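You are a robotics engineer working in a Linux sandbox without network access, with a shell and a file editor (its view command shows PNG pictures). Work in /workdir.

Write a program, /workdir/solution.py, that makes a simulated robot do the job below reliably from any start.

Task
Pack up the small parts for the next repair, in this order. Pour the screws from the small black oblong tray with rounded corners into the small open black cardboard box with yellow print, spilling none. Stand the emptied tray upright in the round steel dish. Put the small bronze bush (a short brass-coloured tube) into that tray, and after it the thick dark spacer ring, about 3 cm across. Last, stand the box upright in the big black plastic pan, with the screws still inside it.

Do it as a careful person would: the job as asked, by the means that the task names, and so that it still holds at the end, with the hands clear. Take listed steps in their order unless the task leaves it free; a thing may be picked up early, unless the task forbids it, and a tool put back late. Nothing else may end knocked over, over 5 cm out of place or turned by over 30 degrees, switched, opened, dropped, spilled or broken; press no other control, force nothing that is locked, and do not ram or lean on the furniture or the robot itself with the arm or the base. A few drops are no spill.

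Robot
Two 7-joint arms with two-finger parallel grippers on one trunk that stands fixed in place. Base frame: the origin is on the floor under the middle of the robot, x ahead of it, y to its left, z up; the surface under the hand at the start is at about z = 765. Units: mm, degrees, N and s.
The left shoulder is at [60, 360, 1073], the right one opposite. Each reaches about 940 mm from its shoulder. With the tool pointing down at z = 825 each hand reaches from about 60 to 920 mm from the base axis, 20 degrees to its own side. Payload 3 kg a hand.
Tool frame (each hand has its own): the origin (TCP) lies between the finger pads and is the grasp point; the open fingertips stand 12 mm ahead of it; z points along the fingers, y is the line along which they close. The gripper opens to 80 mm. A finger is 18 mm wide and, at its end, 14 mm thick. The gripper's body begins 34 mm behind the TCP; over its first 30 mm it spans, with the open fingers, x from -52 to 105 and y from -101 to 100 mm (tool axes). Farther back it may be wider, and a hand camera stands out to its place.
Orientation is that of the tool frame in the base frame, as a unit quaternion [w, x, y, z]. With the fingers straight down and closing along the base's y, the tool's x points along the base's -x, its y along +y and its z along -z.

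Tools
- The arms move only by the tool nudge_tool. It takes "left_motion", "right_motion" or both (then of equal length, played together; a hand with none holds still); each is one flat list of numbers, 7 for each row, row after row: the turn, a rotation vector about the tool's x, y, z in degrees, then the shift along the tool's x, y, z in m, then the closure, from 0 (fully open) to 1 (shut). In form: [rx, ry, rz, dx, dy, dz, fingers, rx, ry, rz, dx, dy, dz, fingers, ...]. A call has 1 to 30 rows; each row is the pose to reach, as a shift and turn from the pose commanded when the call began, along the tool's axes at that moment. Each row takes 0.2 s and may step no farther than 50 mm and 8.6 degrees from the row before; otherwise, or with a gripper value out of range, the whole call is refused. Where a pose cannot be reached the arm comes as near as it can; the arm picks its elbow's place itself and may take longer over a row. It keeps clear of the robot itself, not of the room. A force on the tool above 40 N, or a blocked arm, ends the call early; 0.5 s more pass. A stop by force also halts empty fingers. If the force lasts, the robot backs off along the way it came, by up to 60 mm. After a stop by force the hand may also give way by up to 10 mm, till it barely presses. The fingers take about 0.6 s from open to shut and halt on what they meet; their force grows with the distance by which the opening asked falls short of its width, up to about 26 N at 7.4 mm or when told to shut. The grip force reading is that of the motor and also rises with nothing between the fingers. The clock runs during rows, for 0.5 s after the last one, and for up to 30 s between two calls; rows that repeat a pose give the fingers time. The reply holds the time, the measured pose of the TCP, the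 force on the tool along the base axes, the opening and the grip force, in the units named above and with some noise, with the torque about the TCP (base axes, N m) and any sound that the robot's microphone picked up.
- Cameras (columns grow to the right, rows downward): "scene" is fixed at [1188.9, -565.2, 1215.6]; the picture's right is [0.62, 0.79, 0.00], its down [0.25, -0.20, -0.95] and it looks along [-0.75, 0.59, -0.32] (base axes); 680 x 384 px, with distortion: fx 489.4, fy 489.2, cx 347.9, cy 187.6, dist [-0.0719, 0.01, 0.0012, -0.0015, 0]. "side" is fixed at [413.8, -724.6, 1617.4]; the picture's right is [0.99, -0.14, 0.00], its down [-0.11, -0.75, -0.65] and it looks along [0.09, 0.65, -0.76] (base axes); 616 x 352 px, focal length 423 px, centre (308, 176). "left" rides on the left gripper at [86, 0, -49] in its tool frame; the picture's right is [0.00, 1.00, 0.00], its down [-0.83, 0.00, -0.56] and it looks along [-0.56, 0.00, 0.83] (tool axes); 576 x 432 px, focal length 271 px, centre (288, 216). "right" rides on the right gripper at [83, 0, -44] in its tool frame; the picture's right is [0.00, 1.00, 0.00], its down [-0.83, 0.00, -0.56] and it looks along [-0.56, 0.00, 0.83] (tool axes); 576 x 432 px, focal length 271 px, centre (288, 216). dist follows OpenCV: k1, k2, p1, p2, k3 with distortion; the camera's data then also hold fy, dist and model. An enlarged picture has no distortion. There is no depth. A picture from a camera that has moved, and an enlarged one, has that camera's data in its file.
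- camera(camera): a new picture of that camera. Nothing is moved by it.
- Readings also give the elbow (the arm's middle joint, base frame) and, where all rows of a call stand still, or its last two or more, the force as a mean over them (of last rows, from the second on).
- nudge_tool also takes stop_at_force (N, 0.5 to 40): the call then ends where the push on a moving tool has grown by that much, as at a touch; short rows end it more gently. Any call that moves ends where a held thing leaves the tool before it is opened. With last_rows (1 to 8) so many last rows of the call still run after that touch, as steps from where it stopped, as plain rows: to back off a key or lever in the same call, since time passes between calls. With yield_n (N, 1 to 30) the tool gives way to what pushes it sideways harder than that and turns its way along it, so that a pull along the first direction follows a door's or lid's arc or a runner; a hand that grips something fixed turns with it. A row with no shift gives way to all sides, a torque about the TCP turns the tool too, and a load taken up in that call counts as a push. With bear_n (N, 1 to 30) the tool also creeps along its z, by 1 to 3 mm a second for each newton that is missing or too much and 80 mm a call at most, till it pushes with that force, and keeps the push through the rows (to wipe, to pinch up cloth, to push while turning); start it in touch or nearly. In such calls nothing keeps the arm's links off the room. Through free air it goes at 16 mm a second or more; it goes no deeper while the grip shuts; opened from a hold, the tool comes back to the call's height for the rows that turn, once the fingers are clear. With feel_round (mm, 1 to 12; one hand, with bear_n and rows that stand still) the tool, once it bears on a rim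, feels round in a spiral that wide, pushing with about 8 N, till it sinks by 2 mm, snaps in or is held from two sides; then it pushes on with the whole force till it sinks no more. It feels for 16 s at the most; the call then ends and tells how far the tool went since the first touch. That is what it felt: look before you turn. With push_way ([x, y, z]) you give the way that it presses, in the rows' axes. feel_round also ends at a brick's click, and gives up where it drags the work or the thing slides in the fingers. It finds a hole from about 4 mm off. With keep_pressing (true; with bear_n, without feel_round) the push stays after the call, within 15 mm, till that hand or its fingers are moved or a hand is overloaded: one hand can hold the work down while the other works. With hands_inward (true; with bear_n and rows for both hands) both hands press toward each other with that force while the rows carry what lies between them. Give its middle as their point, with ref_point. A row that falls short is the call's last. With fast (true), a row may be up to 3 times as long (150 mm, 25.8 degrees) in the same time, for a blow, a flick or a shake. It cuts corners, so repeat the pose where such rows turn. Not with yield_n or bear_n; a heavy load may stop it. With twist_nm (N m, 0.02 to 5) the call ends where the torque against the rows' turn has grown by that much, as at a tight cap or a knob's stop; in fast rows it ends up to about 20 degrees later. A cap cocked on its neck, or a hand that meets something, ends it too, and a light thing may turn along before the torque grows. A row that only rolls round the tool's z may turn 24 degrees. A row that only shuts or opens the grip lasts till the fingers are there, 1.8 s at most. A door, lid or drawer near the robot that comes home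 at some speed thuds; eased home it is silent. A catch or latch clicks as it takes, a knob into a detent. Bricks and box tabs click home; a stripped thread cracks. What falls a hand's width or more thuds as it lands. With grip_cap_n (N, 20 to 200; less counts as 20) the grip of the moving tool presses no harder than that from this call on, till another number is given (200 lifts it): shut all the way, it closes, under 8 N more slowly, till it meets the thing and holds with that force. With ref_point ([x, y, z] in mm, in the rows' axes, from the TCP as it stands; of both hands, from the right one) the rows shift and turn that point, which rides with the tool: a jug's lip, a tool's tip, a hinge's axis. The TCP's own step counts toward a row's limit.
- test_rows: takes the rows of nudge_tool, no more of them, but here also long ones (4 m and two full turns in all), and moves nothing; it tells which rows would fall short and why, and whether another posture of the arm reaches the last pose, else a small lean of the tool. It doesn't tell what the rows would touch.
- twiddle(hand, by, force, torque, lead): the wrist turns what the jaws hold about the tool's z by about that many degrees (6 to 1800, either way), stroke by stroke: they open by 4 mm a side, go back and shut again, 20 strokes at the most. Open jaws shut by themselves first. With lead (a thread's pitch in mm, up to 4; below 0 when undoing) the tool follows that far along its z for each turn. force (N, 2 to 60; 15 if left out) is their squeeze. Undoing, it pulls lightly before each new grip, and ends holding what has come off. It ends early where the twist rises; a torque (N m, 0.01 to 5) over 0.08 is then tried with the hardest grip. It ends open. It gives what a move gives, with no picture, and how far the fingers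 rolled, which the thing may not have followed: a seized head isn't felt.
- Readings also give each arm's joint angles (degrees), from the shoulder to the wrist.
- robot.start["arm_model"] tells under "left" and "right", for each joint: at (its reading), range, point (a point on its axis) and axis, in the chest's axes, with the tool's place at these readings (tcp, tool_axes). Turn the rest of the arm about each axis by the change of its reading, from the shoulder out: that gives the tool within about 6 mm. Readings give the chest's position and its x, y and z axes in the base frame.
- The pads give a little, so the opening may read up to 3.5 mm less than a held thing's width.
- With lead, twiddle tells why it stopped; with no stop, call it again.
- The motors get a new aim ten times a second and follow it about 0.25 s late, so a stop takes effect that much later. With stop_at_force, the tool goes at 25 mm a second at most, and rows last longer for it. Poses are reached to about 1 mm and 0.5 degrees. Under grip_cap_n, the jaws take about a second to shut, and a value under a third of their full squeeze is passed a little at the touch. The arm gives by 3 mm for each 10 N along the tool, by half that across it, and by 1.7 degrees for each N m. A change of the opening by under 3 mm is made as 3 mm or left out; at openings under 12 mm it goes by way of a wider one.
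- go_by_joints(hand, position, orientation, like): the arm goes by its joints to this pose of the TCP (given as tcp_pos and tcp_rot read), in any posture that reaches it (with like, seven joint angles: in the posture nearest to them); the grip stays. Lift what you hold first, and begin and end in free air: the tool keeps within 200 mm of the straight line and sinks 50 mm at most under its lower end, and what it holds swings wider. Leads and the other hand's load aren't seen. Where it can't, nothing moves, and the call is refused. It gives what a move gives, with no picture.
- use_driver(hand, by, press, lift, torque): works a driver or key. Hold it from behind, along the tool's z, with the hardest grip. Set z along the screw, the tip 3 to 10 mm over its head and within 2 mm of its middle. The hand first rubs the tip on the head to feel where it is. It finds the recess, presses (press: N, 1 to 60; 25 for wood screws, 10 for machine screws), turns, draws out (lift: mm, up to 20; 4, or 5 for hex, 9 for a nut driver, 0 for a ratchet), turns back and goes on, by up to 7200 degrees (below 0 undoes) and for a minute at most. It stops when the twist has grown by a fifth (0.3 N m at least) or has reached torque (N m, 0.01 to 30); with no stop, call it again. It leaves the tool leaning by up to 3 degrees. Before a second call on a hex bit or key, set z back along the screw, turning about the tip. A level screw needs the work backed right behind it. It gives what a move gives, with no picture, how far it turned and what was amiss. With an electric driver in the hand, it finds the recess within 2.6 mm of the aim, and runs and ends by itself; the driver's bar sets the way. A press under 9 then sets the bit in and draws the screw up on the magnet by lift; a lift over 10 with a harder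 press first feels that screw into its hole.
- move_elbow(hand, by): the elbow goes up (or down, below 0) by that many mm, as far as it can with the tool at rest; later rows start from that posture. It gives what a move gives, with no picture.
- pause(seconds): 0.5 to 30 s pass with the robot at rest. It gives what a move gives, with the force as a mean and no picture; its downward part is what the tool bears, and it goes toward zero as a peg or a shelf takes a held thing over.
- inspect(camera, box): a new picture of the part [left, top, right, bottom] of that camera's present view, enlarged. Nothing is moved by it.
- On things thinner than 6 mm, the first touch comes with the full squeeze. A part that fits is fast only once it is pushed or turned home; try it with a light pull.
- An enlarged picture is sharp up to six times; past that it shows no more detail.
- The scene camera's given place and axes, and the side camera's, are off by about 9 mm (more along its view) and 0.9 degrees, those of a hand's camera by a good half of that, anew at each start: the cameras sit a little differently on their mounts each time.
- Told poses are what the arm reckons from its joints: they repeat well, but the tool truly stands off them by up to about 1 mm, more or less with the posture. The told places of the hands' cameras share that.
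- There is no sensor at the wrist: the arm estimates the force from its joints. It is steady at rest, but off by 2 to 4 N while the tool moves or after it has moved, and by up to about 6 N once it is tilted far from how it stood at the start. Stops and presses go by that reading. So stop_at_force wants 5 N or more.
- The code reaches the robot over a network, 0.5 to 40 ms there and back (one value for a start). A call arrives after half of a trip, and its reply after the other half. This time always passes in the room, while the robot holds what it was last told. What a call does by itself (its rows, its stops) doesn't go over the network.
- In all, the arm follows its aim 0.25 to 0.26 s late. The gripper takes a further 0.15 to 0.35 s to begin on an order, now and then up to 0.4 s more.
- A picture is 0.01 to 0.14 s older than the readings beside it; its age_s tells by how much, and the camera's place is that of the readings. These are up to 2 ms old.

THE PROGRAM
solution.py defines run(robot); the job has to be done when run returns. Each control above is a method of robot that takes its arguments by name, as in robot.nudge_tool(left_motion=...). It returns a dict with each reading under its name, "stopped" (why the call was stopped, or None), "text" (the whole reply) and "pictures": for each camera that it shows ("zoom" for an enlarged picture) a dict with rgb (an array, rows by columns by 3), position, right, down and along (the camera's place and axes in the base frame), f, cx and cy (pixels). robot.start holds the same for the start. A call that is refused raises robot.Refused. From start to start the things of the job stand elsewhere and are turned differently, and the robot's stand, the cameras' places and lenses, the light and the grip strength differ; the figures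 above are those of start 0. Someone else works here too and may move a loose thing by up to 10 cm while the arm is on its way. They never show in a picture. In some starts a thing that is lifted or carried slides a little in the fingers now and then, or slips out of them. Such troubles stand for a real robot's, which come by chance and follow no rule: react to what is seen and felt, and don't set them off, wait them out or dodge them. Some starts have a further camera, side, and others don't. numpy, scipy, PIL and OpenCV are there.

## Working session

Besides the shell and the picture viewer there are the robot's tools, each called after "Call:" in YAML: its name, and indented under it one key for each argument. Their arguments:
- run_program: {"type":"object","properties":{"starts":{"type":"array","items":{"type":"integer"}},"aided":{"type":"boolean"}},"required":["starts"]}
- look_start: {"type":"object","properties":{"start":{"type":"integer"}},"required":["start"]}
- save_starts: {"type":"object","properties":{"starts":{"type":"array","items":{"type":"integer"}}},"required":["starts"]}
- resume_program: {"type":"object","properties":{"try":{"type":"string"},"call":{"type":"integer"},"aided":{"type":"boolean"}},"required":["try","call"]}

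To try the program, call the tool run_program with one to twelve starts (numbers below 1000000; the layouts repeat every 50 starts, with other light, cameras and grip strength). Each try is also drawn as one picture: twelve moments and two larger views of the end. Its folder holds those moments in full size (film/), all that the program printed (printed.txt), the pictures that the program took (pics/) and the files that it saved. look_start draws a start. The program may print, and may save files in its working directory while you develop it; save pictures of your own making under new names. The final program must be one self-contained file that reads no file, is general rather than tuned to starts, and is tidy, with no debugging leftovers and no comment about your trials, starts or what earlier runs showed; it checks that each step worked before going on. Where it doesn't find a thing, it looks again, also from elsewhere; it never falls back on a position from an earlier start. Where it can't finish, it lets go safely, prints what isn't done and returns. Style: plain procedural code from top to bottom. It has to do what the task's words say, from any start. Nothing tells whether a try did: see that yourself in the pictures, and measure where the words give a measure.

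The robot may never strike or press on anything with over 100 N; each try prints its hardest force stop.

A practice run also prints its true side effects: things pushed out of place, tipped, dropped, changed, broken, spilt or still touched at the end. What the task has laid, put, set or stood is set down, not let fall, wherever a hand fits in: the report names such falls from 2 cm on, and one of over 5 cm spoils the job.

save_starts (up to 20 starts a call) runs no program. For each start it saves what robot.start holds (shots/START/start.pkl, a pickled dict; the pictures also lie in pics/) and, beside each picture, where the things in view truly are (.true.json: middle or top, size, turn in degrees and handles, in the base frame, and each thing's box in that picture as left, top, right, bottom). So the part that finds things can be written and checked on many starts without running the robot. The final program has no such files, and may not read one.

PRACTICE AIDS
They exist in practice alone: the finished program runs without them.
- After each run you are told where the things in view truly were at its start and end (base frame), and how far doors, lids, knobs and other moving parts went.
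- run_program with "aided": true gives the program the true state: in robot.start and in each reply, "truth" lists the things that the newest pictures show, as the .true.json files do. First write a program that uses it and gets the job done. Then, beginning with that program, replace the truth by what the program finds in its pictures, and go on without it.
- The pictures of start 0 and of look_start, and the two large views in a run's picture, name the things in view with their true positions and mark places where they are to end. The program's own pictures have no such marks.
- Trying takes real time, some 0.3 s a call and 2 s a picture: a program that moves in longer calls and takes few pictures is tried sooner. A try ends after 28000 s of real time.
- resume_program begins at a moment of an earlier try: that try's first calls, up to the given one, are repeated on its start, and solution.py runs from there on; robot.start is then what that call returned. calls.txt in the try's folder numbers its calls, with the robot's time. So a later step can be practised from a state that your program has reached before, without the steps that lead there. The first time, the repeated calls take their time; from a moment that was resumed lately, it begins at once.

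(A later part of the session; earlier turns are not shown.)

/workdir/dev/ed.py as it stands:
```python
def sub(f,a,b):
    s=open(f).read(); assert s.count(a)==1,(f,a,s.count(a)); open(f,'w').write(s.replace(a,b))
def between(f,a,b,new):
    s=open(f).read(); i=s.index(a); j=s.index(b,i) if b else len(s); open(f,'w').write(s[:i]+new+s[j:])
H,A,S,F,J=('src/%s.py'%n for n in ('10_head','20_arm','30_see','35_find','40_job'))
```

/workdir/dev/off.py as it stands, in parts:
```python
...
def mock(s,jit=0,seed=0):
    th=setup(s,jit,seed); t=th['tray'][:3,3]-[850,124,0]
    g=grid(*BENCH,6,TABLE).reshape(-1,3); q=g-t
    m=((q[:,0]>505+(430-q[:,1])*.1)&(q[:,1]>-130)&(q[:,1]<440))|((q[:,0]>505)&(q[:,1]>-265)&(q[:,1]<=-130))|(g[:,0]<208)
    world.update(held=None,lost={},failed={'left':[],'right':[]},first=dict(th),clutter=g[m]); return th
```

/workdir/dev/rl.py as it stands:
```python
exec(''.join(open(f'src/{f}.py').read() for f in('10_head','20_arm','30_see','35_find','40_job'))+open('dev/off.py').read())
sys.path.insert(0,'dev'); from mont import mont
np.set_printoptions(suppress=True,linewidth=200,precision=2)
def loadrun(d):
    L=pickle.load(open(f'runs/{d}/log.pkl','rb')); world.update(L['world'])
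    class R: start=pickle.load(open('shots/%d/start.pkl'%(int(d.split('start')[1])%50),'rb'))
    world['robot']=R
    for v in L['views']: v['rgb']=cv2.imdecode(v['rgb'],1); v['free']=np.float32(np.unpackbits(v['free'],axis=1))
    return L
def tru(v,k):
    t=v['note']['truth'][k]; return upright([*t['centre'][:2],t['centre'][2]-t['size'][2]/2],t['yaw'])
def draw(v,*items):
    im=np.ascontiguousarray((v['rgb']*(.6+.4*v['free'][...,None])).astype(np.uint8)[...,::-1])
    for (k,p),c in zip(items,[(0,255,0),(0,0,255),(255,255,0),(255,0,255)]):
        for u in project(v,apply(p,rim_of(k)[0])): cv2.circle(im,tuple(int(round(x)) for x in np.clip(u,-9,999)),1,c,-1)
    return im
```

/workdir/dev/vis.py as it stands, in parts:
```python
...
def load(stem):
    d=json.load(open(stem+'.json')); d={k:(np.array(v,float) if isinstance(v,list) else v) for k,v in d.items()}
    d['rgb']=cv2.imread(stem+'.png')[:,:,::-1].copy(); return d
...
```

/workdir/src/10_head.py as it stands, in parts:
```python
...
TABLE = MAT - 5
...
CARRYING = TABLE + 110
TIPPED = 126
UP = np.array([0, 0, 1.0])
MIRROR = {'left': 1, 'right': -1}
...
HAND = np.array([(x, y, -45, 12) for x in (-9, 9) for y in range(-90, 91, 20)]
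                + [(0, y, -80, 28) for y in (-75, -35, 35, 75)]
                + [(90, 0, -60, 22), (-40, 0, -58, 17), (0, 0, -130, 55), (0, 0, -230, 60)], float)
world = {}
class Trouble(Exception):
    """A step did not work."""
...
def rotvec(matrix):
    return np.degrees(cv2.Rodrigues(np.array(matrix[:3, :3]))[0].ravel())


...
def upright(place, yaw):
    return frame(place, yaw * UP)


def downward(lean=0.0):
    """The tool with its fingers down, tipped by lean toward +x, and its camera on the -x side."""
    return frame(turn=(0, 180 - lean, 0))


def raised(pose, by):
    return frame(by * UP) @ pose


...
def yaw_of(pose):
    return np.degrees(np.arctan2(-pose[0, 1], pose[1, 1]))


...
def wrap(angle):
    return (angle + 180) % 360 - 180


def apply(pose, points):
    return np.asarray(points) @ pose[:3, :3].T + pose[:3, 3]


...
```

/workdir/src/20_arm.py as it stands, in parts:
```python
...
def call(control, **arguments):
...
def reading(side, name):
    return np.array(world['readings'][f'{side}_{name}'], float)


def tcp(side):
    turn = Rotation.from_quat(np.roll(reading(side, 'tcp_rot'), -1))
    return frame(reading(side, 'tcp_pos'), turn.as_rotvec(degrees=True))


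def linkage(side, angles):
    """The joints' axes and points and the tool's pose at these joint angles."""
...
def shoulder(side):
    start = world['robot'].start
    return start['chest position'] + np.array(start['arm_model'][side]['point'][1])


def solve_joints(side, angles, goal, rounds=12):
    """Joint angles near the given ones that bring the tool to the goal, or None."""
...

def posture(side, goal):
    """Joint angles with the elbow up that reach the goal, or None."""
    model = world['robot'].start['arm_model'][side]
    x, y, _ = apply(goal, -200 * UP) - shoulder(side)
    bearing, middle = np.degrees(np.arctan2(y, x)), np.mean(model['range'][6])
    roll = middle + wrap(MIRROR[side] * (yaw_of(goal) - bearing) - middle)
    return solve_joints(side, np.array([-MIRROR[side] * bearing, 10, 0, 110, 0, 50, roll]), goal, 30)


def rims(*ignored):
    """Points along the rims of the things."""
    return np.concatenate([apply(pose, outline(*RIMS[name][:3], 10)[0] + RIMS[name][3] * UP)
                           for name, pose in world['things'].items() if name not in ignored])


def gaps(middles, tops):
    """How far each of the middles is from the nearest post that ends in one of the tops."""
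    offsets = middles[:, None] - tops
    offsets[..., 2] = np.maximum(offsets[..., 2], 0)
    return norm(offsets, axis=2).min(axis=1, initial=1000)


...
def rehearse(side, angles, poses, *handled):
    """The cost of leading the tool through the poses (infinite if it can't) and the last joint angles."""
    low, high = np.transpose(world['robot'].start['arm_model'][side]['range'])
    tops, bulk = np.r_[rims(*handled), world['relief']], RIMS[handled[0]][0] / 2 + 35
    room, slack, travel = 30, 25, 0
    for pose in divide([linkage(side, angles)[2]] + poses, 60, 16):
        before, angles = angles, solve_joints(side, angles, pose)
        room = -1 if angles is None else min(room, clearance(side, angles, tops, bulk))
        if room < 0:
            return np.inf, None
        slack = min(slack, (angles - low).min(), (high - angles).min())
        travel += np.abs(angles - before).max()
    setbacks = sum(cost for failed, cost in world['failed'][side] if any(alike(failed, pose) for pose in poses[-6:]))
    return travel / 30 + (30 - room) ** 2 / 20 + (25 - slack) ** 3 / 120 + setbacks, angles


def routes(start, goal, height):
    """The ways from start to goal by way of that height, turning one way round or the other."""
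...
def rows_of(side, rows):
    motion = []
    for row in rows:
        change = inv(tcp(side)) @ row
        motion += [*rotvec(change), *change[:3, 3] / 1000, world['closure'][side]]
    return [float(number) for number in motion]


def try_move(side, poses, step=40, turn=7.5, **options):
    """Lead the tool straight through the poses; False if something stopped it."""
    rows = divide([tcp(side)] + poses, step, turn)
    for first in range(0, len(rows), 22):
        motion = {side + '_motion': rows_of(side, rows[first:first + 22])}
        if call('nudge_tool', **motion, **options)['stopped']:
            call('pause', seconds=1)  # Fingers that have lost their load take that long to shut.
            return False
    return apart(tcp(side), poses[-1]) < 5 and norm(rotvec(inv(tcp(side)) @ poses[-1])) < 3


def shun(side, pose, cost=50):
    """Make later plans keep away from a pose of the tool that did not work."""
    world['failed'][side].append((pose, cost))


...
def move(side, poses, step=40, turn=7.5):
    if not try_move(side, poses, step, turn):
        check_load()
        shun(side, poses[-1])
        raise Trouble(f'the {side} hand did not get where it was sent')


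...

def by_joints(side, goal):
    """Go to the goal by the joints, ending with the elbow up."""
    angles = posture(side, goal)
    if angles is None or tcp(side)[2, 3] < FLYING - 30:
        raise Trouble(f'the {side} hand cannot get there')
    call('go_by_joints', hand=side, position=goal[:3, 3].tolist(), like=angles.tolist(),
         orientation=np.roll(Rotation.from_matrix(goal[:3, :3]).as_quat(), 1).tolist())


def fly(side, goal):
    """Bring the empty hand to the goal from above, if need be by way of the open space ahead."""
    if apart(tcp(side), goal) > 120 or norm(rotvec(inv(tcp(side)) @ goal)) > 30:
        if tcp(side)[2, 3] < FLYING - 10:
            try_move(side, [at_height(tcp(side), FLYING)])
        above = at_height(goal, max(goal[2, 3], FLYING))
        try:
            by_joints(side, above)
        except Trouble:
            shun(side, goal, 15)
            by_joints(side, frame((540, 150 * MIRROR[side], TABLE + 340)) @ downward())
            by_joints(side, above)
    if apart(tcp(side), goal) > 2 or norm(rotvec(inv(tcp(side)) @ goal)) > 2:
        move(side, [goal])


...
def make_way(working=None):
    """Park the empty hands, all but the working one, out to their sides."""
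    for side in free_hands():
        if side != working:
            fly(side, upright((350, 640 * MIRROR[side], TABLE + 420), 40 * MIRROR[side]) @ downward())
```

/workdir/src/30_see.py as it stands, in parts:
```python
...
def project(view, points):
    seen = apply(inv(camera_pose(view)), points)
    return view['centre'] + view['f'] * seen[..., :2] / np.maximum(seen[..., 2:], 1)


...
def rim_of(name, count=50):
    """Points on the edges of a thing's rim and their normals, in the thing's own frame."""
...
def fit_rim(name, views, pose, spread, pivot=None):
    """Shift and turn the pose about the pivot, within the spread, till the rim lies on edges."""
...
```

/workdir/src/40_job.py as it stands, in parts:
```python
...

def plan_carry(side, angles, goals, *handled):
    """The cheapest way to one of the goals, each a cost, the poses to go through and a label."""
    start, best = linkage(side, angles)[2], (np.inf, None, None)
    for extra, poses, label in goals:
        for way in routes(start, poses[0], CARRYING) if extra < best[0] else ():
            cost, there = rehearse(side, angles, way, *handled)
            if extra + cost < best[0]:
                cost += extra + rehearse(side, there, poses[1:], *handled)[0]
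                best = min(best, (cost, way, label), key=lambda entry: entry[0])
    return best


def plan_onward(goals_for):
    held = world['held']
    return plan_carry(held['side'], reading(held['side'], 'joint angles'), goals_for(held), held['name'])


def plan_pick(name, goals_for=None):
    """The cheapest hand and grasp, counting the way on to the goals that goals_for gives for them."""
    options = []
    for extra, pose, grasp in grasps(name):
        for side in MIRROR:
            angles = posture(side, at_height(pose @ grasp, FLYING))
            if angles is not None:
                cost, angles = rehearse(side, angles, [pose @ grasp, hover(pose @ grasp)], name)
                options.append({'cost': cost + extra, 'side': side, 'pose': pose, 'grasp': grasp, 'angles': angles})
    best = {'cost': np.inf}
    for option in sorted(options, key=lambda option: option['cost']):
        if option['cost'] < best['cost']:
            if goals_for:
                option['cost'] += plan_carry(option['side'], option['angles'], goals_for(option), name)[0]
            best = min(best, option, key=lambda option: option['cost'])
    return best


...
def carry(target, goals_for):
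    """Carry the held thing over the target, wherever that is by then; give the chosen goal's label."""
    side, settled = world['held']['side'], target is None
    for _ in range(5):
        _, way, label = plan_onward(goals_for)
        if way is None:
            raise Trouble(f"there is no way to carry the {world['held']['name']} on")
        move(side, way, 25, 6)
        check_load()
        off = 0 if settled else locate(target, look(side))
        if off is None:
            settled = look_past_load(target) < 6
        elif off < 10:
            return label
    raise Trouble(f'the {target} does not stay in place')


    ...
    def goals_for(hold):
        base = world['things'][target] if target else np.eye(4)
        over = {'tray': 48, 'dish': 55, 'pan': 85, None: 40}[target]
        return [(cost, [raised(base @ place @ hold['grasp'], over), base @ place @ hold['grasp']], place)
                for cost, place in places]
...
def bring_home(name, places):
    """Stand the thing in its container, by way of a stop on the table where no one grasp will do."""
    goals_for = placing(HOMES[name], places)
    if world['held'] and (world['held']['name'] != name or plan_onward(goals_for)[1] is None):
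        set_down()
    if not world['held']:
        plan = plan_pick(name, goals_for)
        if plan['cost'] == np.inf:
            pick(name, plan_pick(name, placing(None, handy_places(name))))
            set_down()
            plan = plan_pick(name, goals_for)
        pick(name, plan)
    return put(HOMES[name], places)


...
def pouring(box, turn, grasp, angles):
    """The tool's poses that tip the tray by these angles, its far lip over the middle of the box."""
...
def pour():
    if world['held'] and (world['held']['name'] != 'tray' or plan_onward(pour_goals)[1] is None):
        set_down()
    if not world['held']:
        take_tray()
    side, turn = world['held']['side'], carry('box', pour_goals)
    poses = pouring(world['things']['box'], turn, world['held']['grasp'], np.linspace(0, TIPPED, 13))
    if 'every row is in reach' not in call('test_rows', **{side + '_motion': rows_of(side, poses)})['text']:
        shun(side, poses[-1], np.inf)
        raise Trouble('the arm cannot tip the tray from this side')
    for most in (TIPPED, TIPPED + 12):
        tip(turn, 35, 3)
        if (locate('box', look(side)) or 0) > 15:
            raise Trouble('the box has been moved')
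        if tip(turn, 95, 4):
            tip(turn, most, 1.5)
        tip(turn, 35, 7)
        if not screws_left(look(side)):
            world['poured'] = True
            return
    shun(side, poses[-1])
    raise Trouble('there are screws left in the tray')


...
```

```bash
cd /workdir && head -24 runs/018_start14/printed.txt | cut -c1-220; cat > /tmp/d3.py <<'E'
import pickle,sys,numpy as np
np.set_printoptions(suppress=True,linewidth=200,precision=0)
L=pickle.load(open('runs/%s/log.pkl'%sys.argv[1],'rb'))
for e in L['log']:
    if float(sys.argv[2])<e[1]<float(sys.argv[3]): print(e[0][:5],e[1],e[7],'L',e[2][:3,3],e[2][:3,2].round(2)*100,np.array(e[8]['left'][0]),'R',e[3][:3,3],np.array(e[8]['right'][0]))
E
python /tmp/d3.py 018_start14 85 150
```

```text
box left 41 ; tray left 38 ;  REACH left hand out of reach, approached as far as the arm can: row 3 (row 3: the arm would meet the other arm; short by 12.0 mm and 1.0 degrees) 128.2
Trouble: the left hand did not get where it was sent.
 REACH left hand out of reach, approached as far as the arm can: row 3 (row 3: the arm would meet the other arm; short by 4.0 mm and 0.0 degrees) 130.7
Trouble: the left hand did not get where it was sent.
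 REACH left hand out of reach, approached as far as the arm can: row 3 (row 3: the arm would meet the other arm; short by 4.0 mm and 0.0 degrees) 133.5
Trouble: the left hand did not get where it was sent.
 REACH left hand out of reach, approached as far as the arm can: row 3 (row 3: the arm would meet the other arm; short by 4.0 mm and 0.0 degrees) 135.9
Trouble: the left hand did not get where it was sent.
 REACH left hand out of reach, approached as far as the arm can: row 3 (row 3: the arm would meet the other arm; short by 4.0 mm and 0.0 degrees) 138.2
Trouble: the left hand did not get where it was sent.
 REACH left hand out of reach, approached as far as the arm can: row 3 (row 3: the arm would meet the other arm; short by 4.0 mm and 0.0 degrees) 140.6
Trouble: the left hand did not get where it was sent.
 REACH left hand out of reach, approached as far as the arm can: row 3 (row 3: the arm would meet the other arm; short by 4.0 mm and 0.0 degrees) 143.1
Trouble: the left hand did not get where it was sent.
 REACH left hand out of reach, approached as far as the arm can: row 3 (row 3: the arm would meet the other arm; short by 4.0 mm and 0.0 degrees) 145.9
Trouble: the left hand did not get where it was sent.
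 REACH left hand out of reach, approached as far as the arm can: row 3 (row 3: the arm would meet the other arm; short by 4.0 mm and 0.0 degrees) 148.3
Trouble: the left hand did not get where it was sent.
 REACH left hand out of reach, approached as far as the arm can: row 3 (row 3: the arm would meet the other arm; short by 4.0 mm and 0.0 degrees) 150.6
Trouble: the left hand did not get where it was sent.
 REACH left hand out of reach, approached as far as the arm can: row 3 (row 3: the arm would meet the other arm; short by 4.0 mm and 0.0 degrees) 153.2
Trouble: the left hand did not get where it was sent.
 REACH left hand out of reach, approached as far as the arm can: row 3 (row 3: the arm would meet the other arm; short by 4.0 mm and 0.0 degrees) 156.0
Trouble: the left hand did not get where it was sent.
nudge 85.8 None L [ 305. -165.  798.] [ 38.  18. -91.] [ 76.  33.  -7. 116. -35.  39. -56.] R [ 350. -640. 1180.] [-44. -28.  -0. 131.   0.  78.  -4.]
nudge 87.2 box L [ 306. -164.  810.] [ 39.  17. -91.] [ 76.  31.  -7. 117. -36.  39. -57.] R [ 350. -640. 1180.] [-44. -28.  -0. 131.   0.  78.  -4.]
nudge 88.7 box L [ 305. -164.  860.] [ 38.  17. -91.] [ 75.  25.  -6. 118. -33.  44. -60.] R [ 350. -640. 1180.] [-44. -28.  -0. 131.   0.  78.  -4.]
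nudge 93.5 box L [ 380. -141.  839.] [ -7.  42. -91.] [ 71.  39. -13.  96.  -1.  69. -20.] R [ 350. -640. 1180.] [-44. -28.  -0. 131.   0.  78.  -4.]
nudge 94.4 box L [ 380. -139.  826.] [ -8.  42. -90.] [ 70.  41. -12.  95.  -1.  69. -20.] R [ 350. -640. 1180.] [-44. -28.  -0. 131.   0.  78.  -4.]
nudge 97.1 box L [ 380. -140.  800.] [ -7.  42. -91.] [ 70.  43. -12.  95.  -1.  66. -20.] R [ 350. -640. 1180.] [-44. -28.  -0. 131.   0.  78.  -4.]
pause 98.6 box L [ 380. -140.  801.] [ -7.  42. -91.] [ 70.  43. -12.  95.  -1.  66. -20.] R [ 350. -640. 1180.] [-44. -28.  -0. 131.   0.  78.  -4.]
nudge 100.1 box L [ 380. -140.  801.] [ -7.  42. -91.] [ 70.  43. -12.  95.  -1.  66. -20.] R [ 350. -640. 1180.] [-44. -28.  -0. 131.   0.  78.  -4.]
nudge 101.4 None L [ 380. -140.  827.] [ -7.  42. -91.] [ 70.  40. -12.  96.  -1.  68. -20.] R [ 350. -640. 1180.] [-44. -28.  -0. 131.   0.  78.  -4.]
nudge 102.5 None L [ 380. -140.  871.] [ -7.  42. -91.] [ 70.  36. -12.  96.  -2.  72. -20.] R [ 350. -640. 1180.] [-44. -28.  -0. 131.   0.  78.  -4.]
nudge 106.5 None L [ 380. -140.  872.] [ -7.  42. -91.] [ 70.  36. -12.  96.  -2.  72. -20.] R [ 350. -640. 1180.] [-44. -28.  -0. 131.   0.  78.  -4.]
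nudge 107.6 None L [ 380. -140.  960.] [ -7.  42. -91.] [ 70.  29. -11.  93.  -4.  82. -20.] R [ 350. -640. 1180.] [-44. -28.  -0. 131.   0.  78.  -4.]
go_by 112.1 None L [861. -28. 960.] [ 53. -29. -80.] [  24.   59.    4.   57.   -1.   28. -183.] R [ 350. -640. 1180.] [-44. -28.  -0. 131.   0.  78.  -4.]
nudge 113.4 None L [860. -28. 855.] [ 53. -28. -80.] [  24.   70.    4.   52.   -3.   21. -182.] R [ 350. -640. 1180.] [-44. -28.  -0. 131.   0.  78.  -4.]
nudge 115.3 None L [860. -27. 826.] [ 53. -29. -80.] [  23.   75.    5.   48.   -4.   20. -183.] R [ 350. -640. 1180.] [-44. -28.  -0. 131.   0.  78.  -4.]
nudge 118.0 None L [860. -26. 794.] [ 53. -29. -80.] [  23.   81.    6.   42.   -4.   21. -184.] R [ 350. -640. 1180.] [-44. -28.  -0. 131.   0.  78.  -4.]
nudge 119.3 None L [860. -26. 794.] [ 53. -30. -80.] [  23.   81.    6.   42.   -4.   21. -184.] R [ 350. -640. 1180.] [-44. -28.  -0. 131.   0.  78.  -4.]
nudge 120.2 tray L [859. -26. 803.] [ 53. -28. -80.] [  23.   78.    5.   45.   -4.   20. -182.] R [ 350. -640. 1180.] [-44. -28.  -0. 131.   0.  78.  -4.]
nudge 121.5 tray L [860. -27. 855.] [ 53. -29. -80.] [  24.   70.    4.   52.   -2.   20. -183.] R [ 350. -640. 1180.] [-44. -28.  -0. 131.   0.  78.  -4.]
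nudge 127.1 tray L [ 371. -156.  873.] [ 60.   5. -80.] [ 125.   47.  -60.  125.    9.   22. -106.] R [ 350. -640. 1180.] [-44. -28.  -0. 131.   0.  78.  -4.]
nudge 128.2 tray L [ 313. -172.  870.] [ 59.  10. -80.] [133.  50. -62. 123.  11.  30. -98.] R [ 350. -640. 1180.] [-44. -28.  -0. 131.   0.  78.  -4.]
nudge 130.7 tray L [ 312. -173.  870.] [ 59.  10. -80.] [133.  50. -62. 123.  11.  30. -98.] R [ 350. -640. 1180.] [-44. -28.  -0. 131.   0.  78.  -4.]
nudge 133.5 tray L [ 312. -173.  870.] [ 59.  10. -80.] [133.  50. -62. 123.  11.  30. -98.] R [ 350. -640. 1180.] [-44. -28.  -0. 131.   0.  78.  -4.]
nudge 135.9 tray L [ 312. -173.  870.] [ 59.  10. -80.] [133.  50. -62. 123.  11.  30. -98.] R [ 350. -640. 1180.] [-44. -28.  -0. 131.   0.  78.  -4.]
nudge 138.2 tray L [ 312. -173.  870.] [ 59.  10. -80.] [133.  50. -62. 123.  11.  30. -98.] R [ 350. -640. 1180.] [-44. -28.  -0. 131.   0.  78.  -4.]
nudge 140.6 tray L [ 313. -172.  870.] [ 59.  10. -80.] [133.  50. -62. 123.  11.  30. -98.] R [ 350. -640. 1180.] [-44. -28.  -0. 131.   0.  78.  -4.]
nudge 143.1 tray L [ 313. -172.  870.] [ 59.  10. -80.] [133.  50. -62. 123.  11.  30. -98.] R [ 350. -640. 1180.] [-44. -28.  -0. 131.   0.  78.  -4.]
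nudge 145.9 tray L [ 313. -172.  870.] [ 59.  10. -80.] [133.  50. -62. 123.  11.  30. -98.] R [ 350. -640. 1180.] [-44. -28.  -0. 131.   0.  78.  -4.]
nudge 148.3 tray L [ 313. -172.  870.] [ 59.  10. -80.] [133.  50. -62. 123.  11.  30. -98.] R [ 350. -640. 1180.] [-44. -28.  -0. 131.   0.  78.  -4.]
```

```bash
cd /workdir && cat > /tmp/d5.py <<'E'
exec(open('dev/rl.py').read())
rows=[]
for d in sorted(glob.glob('runs/01[78]_start*')):
    d=d[5:]; L=pickle.load(open(f'runs/{d}/log.pkl','rb'))
    class R: start=pickle.load(open('shots/%d/start.pkl'%(int(d.split('start')[1])%50),'rb'))
    world['robot']=R
    seen=set()
    for e in L['log']:
        for side in MIRROR:
            other=[s for s in MIRROR if s!=side][0]
            ang=np.array(e[8][side][0]); axes,points,tool=linkage(side,ang)
            arm=[points[5]+MIRROR[side]*(back*axes[4]-out*axes[5]) for back,out in ((0,0),(0,70),(80,60),(100,0),(170,20),(250,0))]
            mid,rad=np.r_[apply(tool,HAND[:,:3]),arm],np.r_[HAND[:,3],np.full(6,68)]
            g=gaps(mid,[shoulder(other)])-108-rad; k=g.argmin()
            if g.min()<22 and (d,round(g.min()/3)) not in seen:
                seen.add((d,round(g.min()/3)))
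                rows.append((g.min(),d,e[1],side,k-len(HAND),(mid[k]-shoulder(other)).round(),(points[5]-shoulder(other)).round(),ang.round()))
for r in sorted(rows,key=lambda r:r[0])[:25]: print('%.0f'%r[0],*r[1:])
print(shoulder('left'),shoulder('right'),np.array(R.start['arm_model']['left']['point']).round())
E
python /tmp/d5.py; grep -l "other arm" runs/01*/printed.txt; cat dev/probe.py | head -40
```

```text
19 017_start7 327.1 left 1 [185.  61.  -5.] [254.  72.  -1.] [  55.   62.   28.   56.  -30.   55. -164.]
[  60.2  360.1 1073.1] [  60.2 -359.9 1073.1] [[ 60. 360.   0.]
 [ 60. 360.   0.]
 [137. 342. 306.]
 [213. 316. 285.]
 [584. 195. 326.]
 [584. 195. 326.]
 [668. 167. 219.]]
runs/015_start2/printed.txt
runs/017_start7/printed.txt
runs/018_start14/printed.txt
exec(open('dev/rl.py').read())
import re,collections
mock(2); P=pickle.load(open('runs/016_start2/probe.pkl','rb')); rows=[]
for kind,side,a,poses,c,t in P:
    other=shoulder('right' if side=='left' else 'left'); own=shoulder(side)
    low, high = np.transpose(world['robot'].start['arm_model'][side]['range'])
    f=[]
    for q in divide([linkage(side,a)[2]]+poses,60,16):
        b=solve_joints(side,a,q,40); a=a if b is None else b; ax,pt,tool=linkage(side,a)
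        hand=apply(tool,HAND[:,:3])
        f.append([norm((pt[5]-other)[:2]),norm((pt[5]-own)[:2]),(norm((hand-other)[:,:2],axis=1)-HAND[:,3]).min(),(norm((hand-own)[:,:2],axis=1)-HAND[:,3]).min(),pt[5][0],*np.minimum(a-low,high-a)])
    m=re.search(r'\(row \d+: ([^;(]*)',t)
    rows.append((kind,side,m.group(1) if m else 'ok',c,np.min(f,axis=0),t))
print(collections.Counter(r[:3] for r in rows))
print('wristOther wristOwn handOther handOwn wristx slack1..7')
for why in sorted({r[2] for r in rows}):
    F=np.array([[r[3],*r[4]] for r in rows if r[2]==why])
    print(why,len(F))
    if why=='ok': print(np.percentile(F,[0,2,5,10,50,90],axis=0).round().astype(int))
    else: print(F[np.argsort(F[:,0])][:14].round().astype(int))
```

```bash
cd /workdir && cat > /tmp/d5.py <<'E'
exec(open('dev/rl.py').read())
rows=[]
def chain(side,ang):
    a,p,t=linkage(side,ang); P=[p[1]-300*UP,p[1],p[2],p[3],p[4],p[6],t[:3,3]]
    return np.concatenate([np.linspace(u,v,12) for u,v in zip(P,P[1:])]),P
nm=['column','upper','elbow','fore','wrist','hand']
for d in sorted(glob.glob('runs/01[78]_start*')):
    d=d[5:]; L=pickle.load(open(f'runs/{d}/log.pkl','rb'))
    class R: start=pickle.load(open('shots/%d/start.pkl'%(int(d.split('start')[1])%50),'rb'))
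    world['robot']=R
    seen=set()
    for e in L['log']:
        (A_,PA),(B_,PB)=(chain(s,np.array(e[8][s][0])) for s in MIRROR)
        D=norm(A_[:,None]-B_,axis=2); i,j=np.unravel_index(D.argmin(),D.shape)
        if D.min()<260 and (d,round(D.min()/8)) not in seen:
            seen.add((d,round(D.min()/8))); rows.append((D.min(),d,e[1],nm[i//12],i%12,A_[i].round(),nm[j//12],j%12,B_[j].round()))
for r in sorted(rows,key=lambda r:r[0])[:22]: print('%.0f'%r[0],*r[1:])
for d,t in(('018_start14',130.7),('017_start7',178.3)):
    L=pickle.load(open(f'runs/{d}/log.pkl','rb')); e=[e for e in L['log'] if e[1]==t][0]
    class R: start=pickle.load(open('shots/%d/start.pkl'%(int(d.split('start')[1])%50),'rb'))
    world['robot']=R
    for s in MIRROR: print(d,s,np.array(chain(s,np.array(e[8][s][0]))[1]).round().astype(int).tolist())
E
python /tmp/d5.py
```

```text
219 018_start18 274.2 column 7 [ 60. 360. 964.] hand 11 [238. 232. 960.]
221 018_start18 275.5 column 2 [ 60. 360. 827.] hand 11 [239. 231. 839.]
225 018_start17 182.0 column 7 [ 60. 360. 964.] hand 11 [225. 208. 960.]
225 018_start15 138.3 hand 11 [ 241. -226.  960.] column 7 [  60. -360.  964.]
227 017_start7 153.3 column 6 [ 60. 360. 937.] wrist 11 [170. 161. 943.]
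235 018_start12 158.7 hand 11 [ 278. -271.  959.] column 7 [  60. -360.  964.]
236 018_start12 160.0 hand 11 [ 278. -271.  839.] column 2 [  60. -360.  828.]
241 017_start7 204.1 hand 11 [ 220. -179.  960.] column 7 [  60. -360.  964.]
242 018_start19 250.7 column 7 [ 60. 360. 964.] hand 11 [297. 408. 960.]
242 018_start11 229.9 column 7 [ 60. 360. 964.] hand 11 [288. 279. 960.]
250 017_start7 244.8 column 5 [ 60. 360. 910.] wrist 11 [257. 207. 918.]
259 018_start18 224.8 upper 4 [  20.  322. 1174.] fore 11 [ 209.  144. 1174.]
260 018_start14 140.6 wrist 8 [ 229. -163.  971.] column 7 [  60. -360.  964.]
018_start14 left [[60, 360, 773], [60, 360, 1073], [-105, 184, 1277], [-69, 116, 1248], [165, -109, 1028], [253, -183, 950], [313, -173, 870]]
018_start14 right [[60, -360, 773], [60, -360, 1073], [-48, -256, 1351], [4, -307, 1390], [286, -580, 1387], [350, -641, 1280], [350, -640, 1180]]
017_start7 left [[60, 360, 773], [60, 360, 1073], [-48, 256, 1351], [4, 306, 1390], [287, 579, 1387], [350, 640, 1280], [350, 640, 1180]]
017_start7 right [[60, -360, 773], [60, -360, 1073], [59, -307, 1385], [74, -227, 1371], [139, 85, 1142], [173, 163, 1032], [236, 163, 955]]
```

```bash
cd /workdir && cat > /tmp/d5.py <<'E'
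exec(open('dev/rl.py').read())
rows=[]
for d in sorted(glob.glob('runs/01[578]_start*')):
    d=d[5:]; L=pickle.load(open(f'runs/{d}/log.pkl','rb'))
    class R: start=pickle.load(open('shots/%d/start.pkl'%(int(d.split('start')[1])%50),'rb'))
    world['robot']=R
    seen=set()
    for e in L['log']:
        if len(e)<9: continue
        for side in MIRROR:
            other=[s for s in MIRROR if s!=side][0]
            ang=np.array(e[8][side][0]); axes,points,tool=linkage(side,ang)
            u=linkage(other,np.array(e[8][other][0]))[0][1]; u=u*np.sign(u[0])
            arm=[points[5]+MIRROR[side]*(back*axes[4]-out*axes[5]) for back,out in ((0,0),(0,70),(80,60),(100,0),(170,20),(250,0))]
            mid,rad=np.r_[apply(tool,HAND[:,:3]),arm],np.r_[HAND[:,3],np.full(6,68)]
            G=[norm(mid-(shoulder(other)+dd*u),axis=1)-rad for dd in (0,70,120)]; g=G[1]; k=g.argmin()
            if g.min()<150 and (d,round(g.min()/5)) not in seen:
                seen.add((d,round(g.min()/5)))
                rows.append((g.min(),[round(x.min()) for x in G],d,e[1],side,k-len(HAND),(mid[k]-shoulder(other)).round(),u.round(2)))
for r in sorted(rows,key=lambda r:r[0])[:22]: print(*r[1:])
E
python /tmp/d5.py; python - <<'E'
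import cv2,glob
f=sorted(glob.glob('/workdir/runs/018_start14/film/*'))
print(f)
E
```

```text
['/workdir/runs/018_start14/film/00_0s.png', '/workdir/runs/018_start14/film/01_14s.png', '/workdir/runs/018_start14/film/02_24s.png', '/workdir/runs/018_start14/film/03_36s.png', '/workdir/runs/018_start14/film/04_79s.png', '/workdir/runs/018_start14/film/05_94s.png', '/workdir/runs/018_start14/film/06_112s.png', '/workdir/runs/018_start14/film/07_127s.png', '/workdir/runs/018_start14/film/08_143s.png', '/workdir/runs/018_start14/film/09_164s.png', '/workdir/runs/018_start14/film/10_183s.png', '/workdir/runs/018_start14/film/11_200s.png']Traceback (most recent call last):
  File "/tmp/d5.py", line 4, in <module>
    d=d[5:]; L=pickle.load(open(f'runs/{d}/log.pkl','rb'))
                           ~~~~^^^^^^^^^^^^^^^^^^^^^^^^^^
FileNotFoundError: [Errno 2] No such file or directory: 'runs/015_start2/log.pkl'
```

View /workdir/runs/018_start14/film.png

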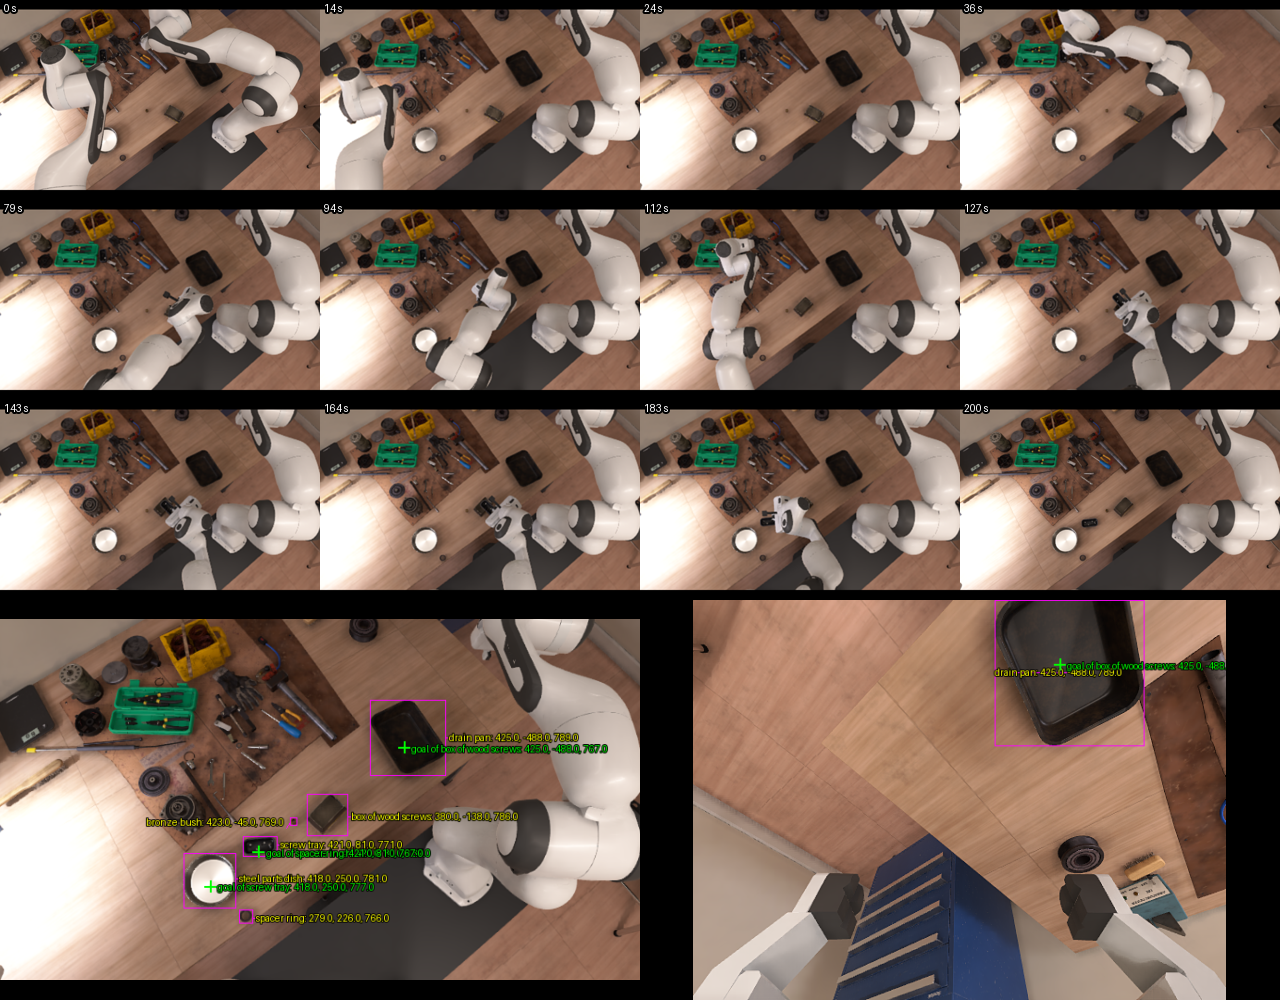

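```bash
cd /workdir && sed -i "s/01\[578\]/01[78]/" /tmp/d5.py && python /tmp/d5.py
```

```text
[127, 69, 37] 017_start7 327.1 left 1 [185.  61.  -5.] [0.7  0.72 0.  ]
[143, 74, 27] 018_start14 128.2 left -1 [116. 165. -20.] [0.69 0.72 0.  ]
[136, 75, 39] 018_start12 169.0 left 1 [189.  75.  -1.] [0.69 0.72 0.  ]
[135, 76, 30] 017_start5 1296.2 right 2 [ 178. -113.   -7.] [ 0.69 -0.72 -0.  ]
[143, 76, 34] 018_start18 274.2 right -4 [135. -91. -20.] [ 0.69 -0.72 -0.  ]
[146, 77, 27] 017_start7 205.6 left 1 [133. 168.  -1.] [0.69 0.72 0.  ]
[146, 77, 29] 018_start11 231.2 right 1 [ 166. -135.  -14.] [ 0.69 -0.72 -0.  ]
[131, 78, 33] 017_start5 1293.9 right 2 [ 177. -115.   22.] [ 0.69 -0.72 -0.  ]
[147, 78, 31] 018_start15 139.7 left 1 [122. 177. -10.] [0.69 0.72 0.  ]
[148, 79, 31] 018_start17 182.0 right -4 [ 122. -116.  -21.] [ 0.69 -0.72 -0.  ]
[140, 79, 42] 018_start12 160.0 left 1 [193.  77.   0.] [0.69 0.72 0.  ]
[149, 82, 36] 018_start11 232.9 right 1 [ 163. -135.  -45.] [ 0.69 -0.72 -0.  ]
[148, 82, 42] 017_start7 204.1 left -8 [138. 101. -41.] [0.69 0.72 0.  ]
[150, 83, 38] 018_start13 257.1 left 1 [186. 114.   4.] [0.69 0.72 0.  ]
[150, 83, 38] 017_start7 213.0 left 1 [132. 166. -51.] [0.69 0.72 0.  ]
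[143, 85, 50] 017_start2 287.9 left 1 [196.  73.  32.] [0.69 0.73 0.  ]
[152, 85, 41] 018_start15 138.3 left -4 [105. 134. -36.] [0.69 0.72 0.  ]
[153, 86, 40] 018_start19 90.2 left 1 [186. 120.  -3.] [0.69 0.72 0.  ]
[155, 86, 38] 018_start18 217.3 right -1 [ 167. -134.  -18.] [ 0.69 -0.72 -0.  ]
[144, 87, 39] 018_start12 165.1 left 2 [176. 137. -15.] [0.69 0.72 0.  ]
[155, 88, 42] 018_start19 81.1 left 1 [188. 119.  -4.] [0.69 0.72 0.  ]
[148, 88, 41] 017_start2 293.0 left 2 [180. 134.  -4.] [0.68 0.73 0.  ]
```

```bash
cd /workdir && cat > /tmp/e.py <<'E'
exec(open('dev/ed.py').read())
between(A,"def posture(side, goal):","def rims(","""def posture(side, goal, twist=0):
    \"\"\"Joint angles with the elbow up that reach the goal, the first joint turned inward by twist, or None.\"\"\"
    model = world['robot'].start['arm_model'][side]
    x, y, _ = apply(goal, -200 * UP) - shoulder(side)
    bearing, middle = np.degrees(np.arctan2(y, x)), np.mean(model['range'][6])
    roll = middle + wrap(MIRROR[side] * (yaw_of(goal) - bearing) - middle)
    return solve_joints(side, np.array([twist - MIRROR[side] * bearing, 10, -twist, 110, 0, 50, roll]), goal, 30)


""")
sub(A,"""    return travel / 30 + (30 - room) ** 2 / 20 + (25 - slack) ** 3 / 120 + setbacks, angles
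""","""    if setbacks >= 100:
        return np.inf, None
    return travel / 30 + (30 - room) ** 2 / 20 + (25 - slack) ** 3 / 120 + setbacks, angles
""")
sub(A,"""def try_move(side""","""def in_reach(side, poses):
    return 'every row is in reach' in call('test_rows', **{side + '_motion': rows_of(side, poses)})['text']


def try_move(side""")
sub(A,"def by_joints(side, goal):","def by_joints(side, goal, twist=0):")
sub(A,"    angles = posture(side, goal)\n","    angles = posture(side, goal, twist)\n")
sub(A,"def fly(side, goal):","def fly(side, goal, twist=0):")
s=open(A).read().replace("by_joints(side, above)","by_joints(side, above, twist)"); open(A,'w').write(s)
sub(A,'''    """Park the empty hands, all but the working one, out to their sides."""''','''    """Park the empty hands, all but the working one, out to their sides, with the shoulders facing ahead."""''')
sub(A,"40 * MIRROR[side]) @ downward())","40 * MIRROR[side]) @ downward(), 45)")
between(J,"def plan_carry(","def plan_pick(",'''def plan_carry(side, angles, goals, *handled):
    """The cost of the cheapest way to a goal, that way and the goal: a cost, the poses from there on and a label."""
    start, best = linkage(side, angles)[2], (np.inf, None, None)
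    for goal in goals:
        extra, poses, _ = goal
        for way in routes(start, poses[0], CARRYING) if extra < best[0] else ():
            cost, there = rehearse(side, angles, way, *handled)
            if extra + cost < best[0]:
                cost += extra + rehearse(side, there, poses[1:], *handled)[0]
                best = min(best, (cost, way, goal), key=lambda entry: entry[0])
    return best


def plan_onward(goals_for):
    """The cheapest way on with the held thing that the robot confirms, and its goal's label; None if there is none."""
    held = world['held']
    while True:
        _, way, goal = plan_carry(held['side'], reading(held['side'], 'joint angles'), goals_for(held), held['name'])
        if way is None:
            return None
        if in_reach(held['side'], way + goal[1][1:]):
            return way, goal[2]
        shun(held['side'], way[-1], 100)


''')
sub(J,"""        _, way, label = plan_onward(goals_for)
        if way is None:
            raise Trouble(f"there is no way to carry the {world['held']['name']} on")
""","""        plan = plan_onward(goals_for)
        if plan is None:
            raise Trouble(f"there is no way to carry the {world['held']['name']} on")
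        way, label = plan
""")
sub(J,"plan_onward(goals_for)[1] is None","not plan_onward(goals_for)")
sub(J,"plan_onward(pour_goals)[1] is None","not plan_onward(pour_goals)")
between(J,"    poses = pouring(world['things']['box'], turn, world['held']['grasp'], np.linspace(0, TIPPED, 13))","    for most in","    start = tcp(side)\n")
sub(J,"    shun(side, poses[-1])\n    raise Trouble('there are screws","    shun(side, start)\n    raise Trouble('there are screws")
E
python /tmp/e.py; cat > /tmp/d6.py <<'E'
exec(open('dev/rl.py').read())
mock(14)
for side in MIRROR:
    for tw in (0,45,60):
        a=posture(side,upright((350, 640 * MIRROR[side], TABLE + 420), 40 * MIRROR[side]) @ downward(),tw); print(side,tw,a, linkage(side,a)[1][3])
print(world['robot'].start['arm_model']['left']['range'])
E
python /tmp/d6.py
```

```text
left 0 [-44.01 -28.37   0.   130.96  -0.    77.41  -4.01] [   4.22  306.08 1390.17]
left 45 [  2.35 -36.73 -35.89 130.04 -20.75  81.69  15.37] [ -73.33  413.83 1366.13]
left 60 [ 12.78 -41.96 -42.44 129.41 -26.95  84.79  21.21] [ -89.58  450.96 1348.59]
right 0 [-43.98 -28.4   -0.   130.99  -0.01  77.41  -3.99] [   4.07 -306.13 1390.1 ]
right 45 [  2.37 -36.77 -35.88 130.06 -20.77  81.7   15.41] [ -73.49 -414.   1366.04]
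right 60 [ 12.79 -42.   -42.43 129.43 -26.96  84.8   21.24] [ -89.72 -451.15 1348.49]
[[-164.0, 164.0], [-99.0, 99.0], [-164.0, 164.0], [6.0, 174.0], [-164.0, 164.0], [-33.0, 179.0], [-209.0, 119.0]]
```

```bash
cd /workdir && cat > /tmp/d7.py <<'E'
exec(open('dev/rl.py').read())
for d in sorted(glob.glob('runs/01[78]_start*')):
    d=d[5:]; L=loadrun(d); out=[]
    for i,v in enumerate(L['views']):
        if v['note']['by'][-3:]==['pick','pick','look'] or v['note']['by'][-2:]==['pick','look']:
            k=v['note']['asks'][0]
            if k in('tray','ring','bush'):
                T=tru(v,k); f,q=fit_rim(k,[v],T,(2,2,0,0,0,2*(k=='tray'))); e=(q-T)[:3,3]
                h=v['note']['tcp']; y=h[:3,1]; x=np.cross(y,UP)
                out.append('%s %s %.1f,%.1f'%(k[0],v['side'][0],e@x,e@y))
    print(d[4:],{s[0]:np.r_[m[:3,3],rotvec(m)].round(1).tolist() for s,m in world['mount'].items()},' | '.join(out))
E
python /tmp/d7.py
```

```text
start2 {'l': [-3.3, -0.5, -2.2, -0.6, 0.1, -0.3], 'r': [-1.3, 1.5, -5.5, -0.4, -0.2, -0.1]} t l 1.5,0.9 | b l -0.6,1.1 | r r -1.6,-0.1
start4 {'l': [0.5, -5.1, 0.1, -0.3, -0.0, 0.3], 'r': [-3.1, -1.1, -1.6, 0.2, 0.1, 0.5]} t r 0.7,-1.3 | b l -0.5,-0.6 | r r -1.5,0.5
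start5 {'l': [-3.1, 4.1, -9.6, -0.3, 0.1, -0.4], 'r': [2.0, 3.9, -0.2, -0.0, 0.3, -0.3]} t l 1.5,1.1 | b r 1.5,-0.8 | r r 0.7,-0.5
start6 {'l': [0.8, 0.4, 4.4, 0.2, 0.4, -0.1], 'r': [4.1, -2.2, -1.8, -0.0, 0.4, -0.7]} t l 1.5,-1.6 | t l 1.7,-1.7 | t l 0.9,-1.7 | b r -1.5,0.0 | r l -0.1,-0.0
start7 {'l': [5.4, 4.3, -9.9, 0.0, 0.1, 0.4], 'r': [-2.5, -4.4, -5.5, -0.0, 0.2, -0.3]} t r 1.2,-1.8 | t r 1.2,-2.8 | b l -0.7,-0.6 | r r -1.5,-1.6
start9 {'l': [3.4, 2.6, -2.7, -0.1, 0.3, -0.2], 'r': [-2.5, 2.0, 8.3, 0.0, 0.3, 0.6]} t l 0.3,-1.3 | b r -0.5,-0.5 | r l -0.8,-0.8
start10 {'l': [5.1, 1.0, 0.2, -0.3, -0.5, 0.0], 'r': [-2.3, 3.8, 2.5, 0.0, 0.2, -0.0]} t l 1.3,0.8 | b r -0.5,0.9 | r l 0.8,-0.2
start11 {'l': [1.4, -4.8, -4.8, -0.4, 0.0, 0.3], 'r': [0.4, -0.1, -3.5, -0.4, 0.1, 0.1]} t l 0.3,-1.3 | b l -0.8,-0.2 | r r -0.1,-0.3
start12 {'l': [-3.2, 1.6, 0.1, 0.0, 0.3, -0.5], 'r': [-3.9, 1.0, 18.5, -0.4, 0.3, -0.3]} t l 0.8,-0.5 | b l 0.4,-0.3 | r l 0.8,-0.2
start13 {'l': [5.3, -2.1, -4.8, 0.3, 0.0, -0.5], 'r': [-2.2, 3.9, -6.0, -0.3, -0.1, -0.0]} t l 0.4,-0.0 | b r 1.2,0.6 | r l 0.6,0.3
start14 {'l': [1.8, 1.6, -10.8, 0.4, 0.0, -0.1], 'r': [-0.4, 2.8, -0.7, -0.7, -0.2, -0.1]} t l 1.0,-1.8
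start15 {'l': [-5.5, 2.3, -14.6, 0.2, -0.5, -0.0], 'r': [0.4, 0.4, 5.4, -0.3, -0.0, 0.4]} t r 0.5,-1.2 | b l 0.4,0.4 | r r -0.1,0.9
start16 {'l': [2.5, 1.9, -2.0, -0.2, -0.2, 0.5], 'r': [-2.0, 0.5, -3.2, -0.3, -0.1, -0.1]} t l 1.1,-0.0 | b r 0.7,-2.0 | r r 0.1,-0.8
start17 {'l': [0.5, -6.6, 0.7, 0.3, 0.1, 0.6], 'r': [0.2, -8.5, 6.7, -0.7, -0.3, 0.4]} t r 2.0,0.5 | b r -0.2,-0.1 | r l -1.4,-0.6
start18 {'l': [-4.3, -4.7, 2.7, -0.1, -0.2, 0.1], 'r': [-3.9, -5.8, 0.7, -0.1, -0.1, 0.4]} t r 2.0,-3.7 | t r 1.5,-3.7 | b r -1.1,-0.7 | r r -1.3,-1.1
start19 {'l': [7.4, 1.7, -7.8, -0.2, -0.2, 0.1], 'r': [-5.0, 3.9, 0.8, 0.2, -0.2, -0.1]} t l 0.8,-0.9 | b l 0.2,-0.4 | r r 0.1,-0.4
```

```bash
cd /workdir && cat > /tmp/d8.py <<'E'
exec(open('dev/rl.py').read())
ims=[]
for d,n in (('018_start18',0),('017_start7',1),('018_start14',0)):
    L=loadrun(d)
    v=[v for v in L['views'] if v['note']['by'][-2:]==['pick','look'] and v['note']['asks'][0]=='tray'][n]
    T=tru(v,'tray'); f,q=fit_rim('tray',[v],T,(2,2,0,0,0,2)); print(f,(q-T)[:3,3],yaw_of(q)-yaw_of(T),v['note']['tcp'][:3,3])
    c=project(v,raised(T,22)[:3,3]).astype(int); S=4
    im=np.ascontiguousarray(cv2.resize(v['rgb'][c[1]-90:c[1]+90,c[0]-54:c[0]+54,::-1],None,fx=S,fy=S,interpolation=cv2.INTER_CUBIC))
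    im=np.uint8(255*(im/255)**.7)
    for p,col in((T,(0,255,0)),(q,(0,0,255))):
        for u in project(v,apply(p,rim_of('tray')[0])): cv2.circle(im,tuple(((u-c+[54,90]+.5)*S).astype(int).tolist()),1,col,-1)
    ims.append(im)
cv2.imwrite('/tmp/m.png',np.hstack(ims))
L=loadrun('018_start19'); v=L['views'][29]; print(v['note']['by'],v['note']['truth']['bush'],v['note']['things']['bush'][:3,3],v['note']['things']['tray'][:3,3],tru(v,'tray')[:3,3])
cv2.imwrite('/tmp/m2.png',draw(v,('bush',tru(v,'bush'))))
E
python /tmp/d8.py
```

```text
0.3647906187944614 [-0.04  4.17  0.  ] 0.13250588922941375 [830.8 -41.2 854.9]
0.36866798116874666 [0.34 3.06 0.  ] -0.2833112978754926 [808.1  21.4 858.4]
0.3699633175122154 [-0.08  2.04  0.  ] -0.6963058228376973 [860.4 -27.5 855.1]
['put_ring', 'shove_bush', 'confirm', 'look'] {'name': 'bronze bush', 'centre': [328.0, 137.0, 787.0], 'size': [18.0, 18.0, 18.0], 'yaw': 112.0, 'tilt': 0, 'foot_top_z': [778.0, 796.0]} [327.92 136.91 778.  ] [330.17 151.11 774.  ] [330. 152. 774.]
```

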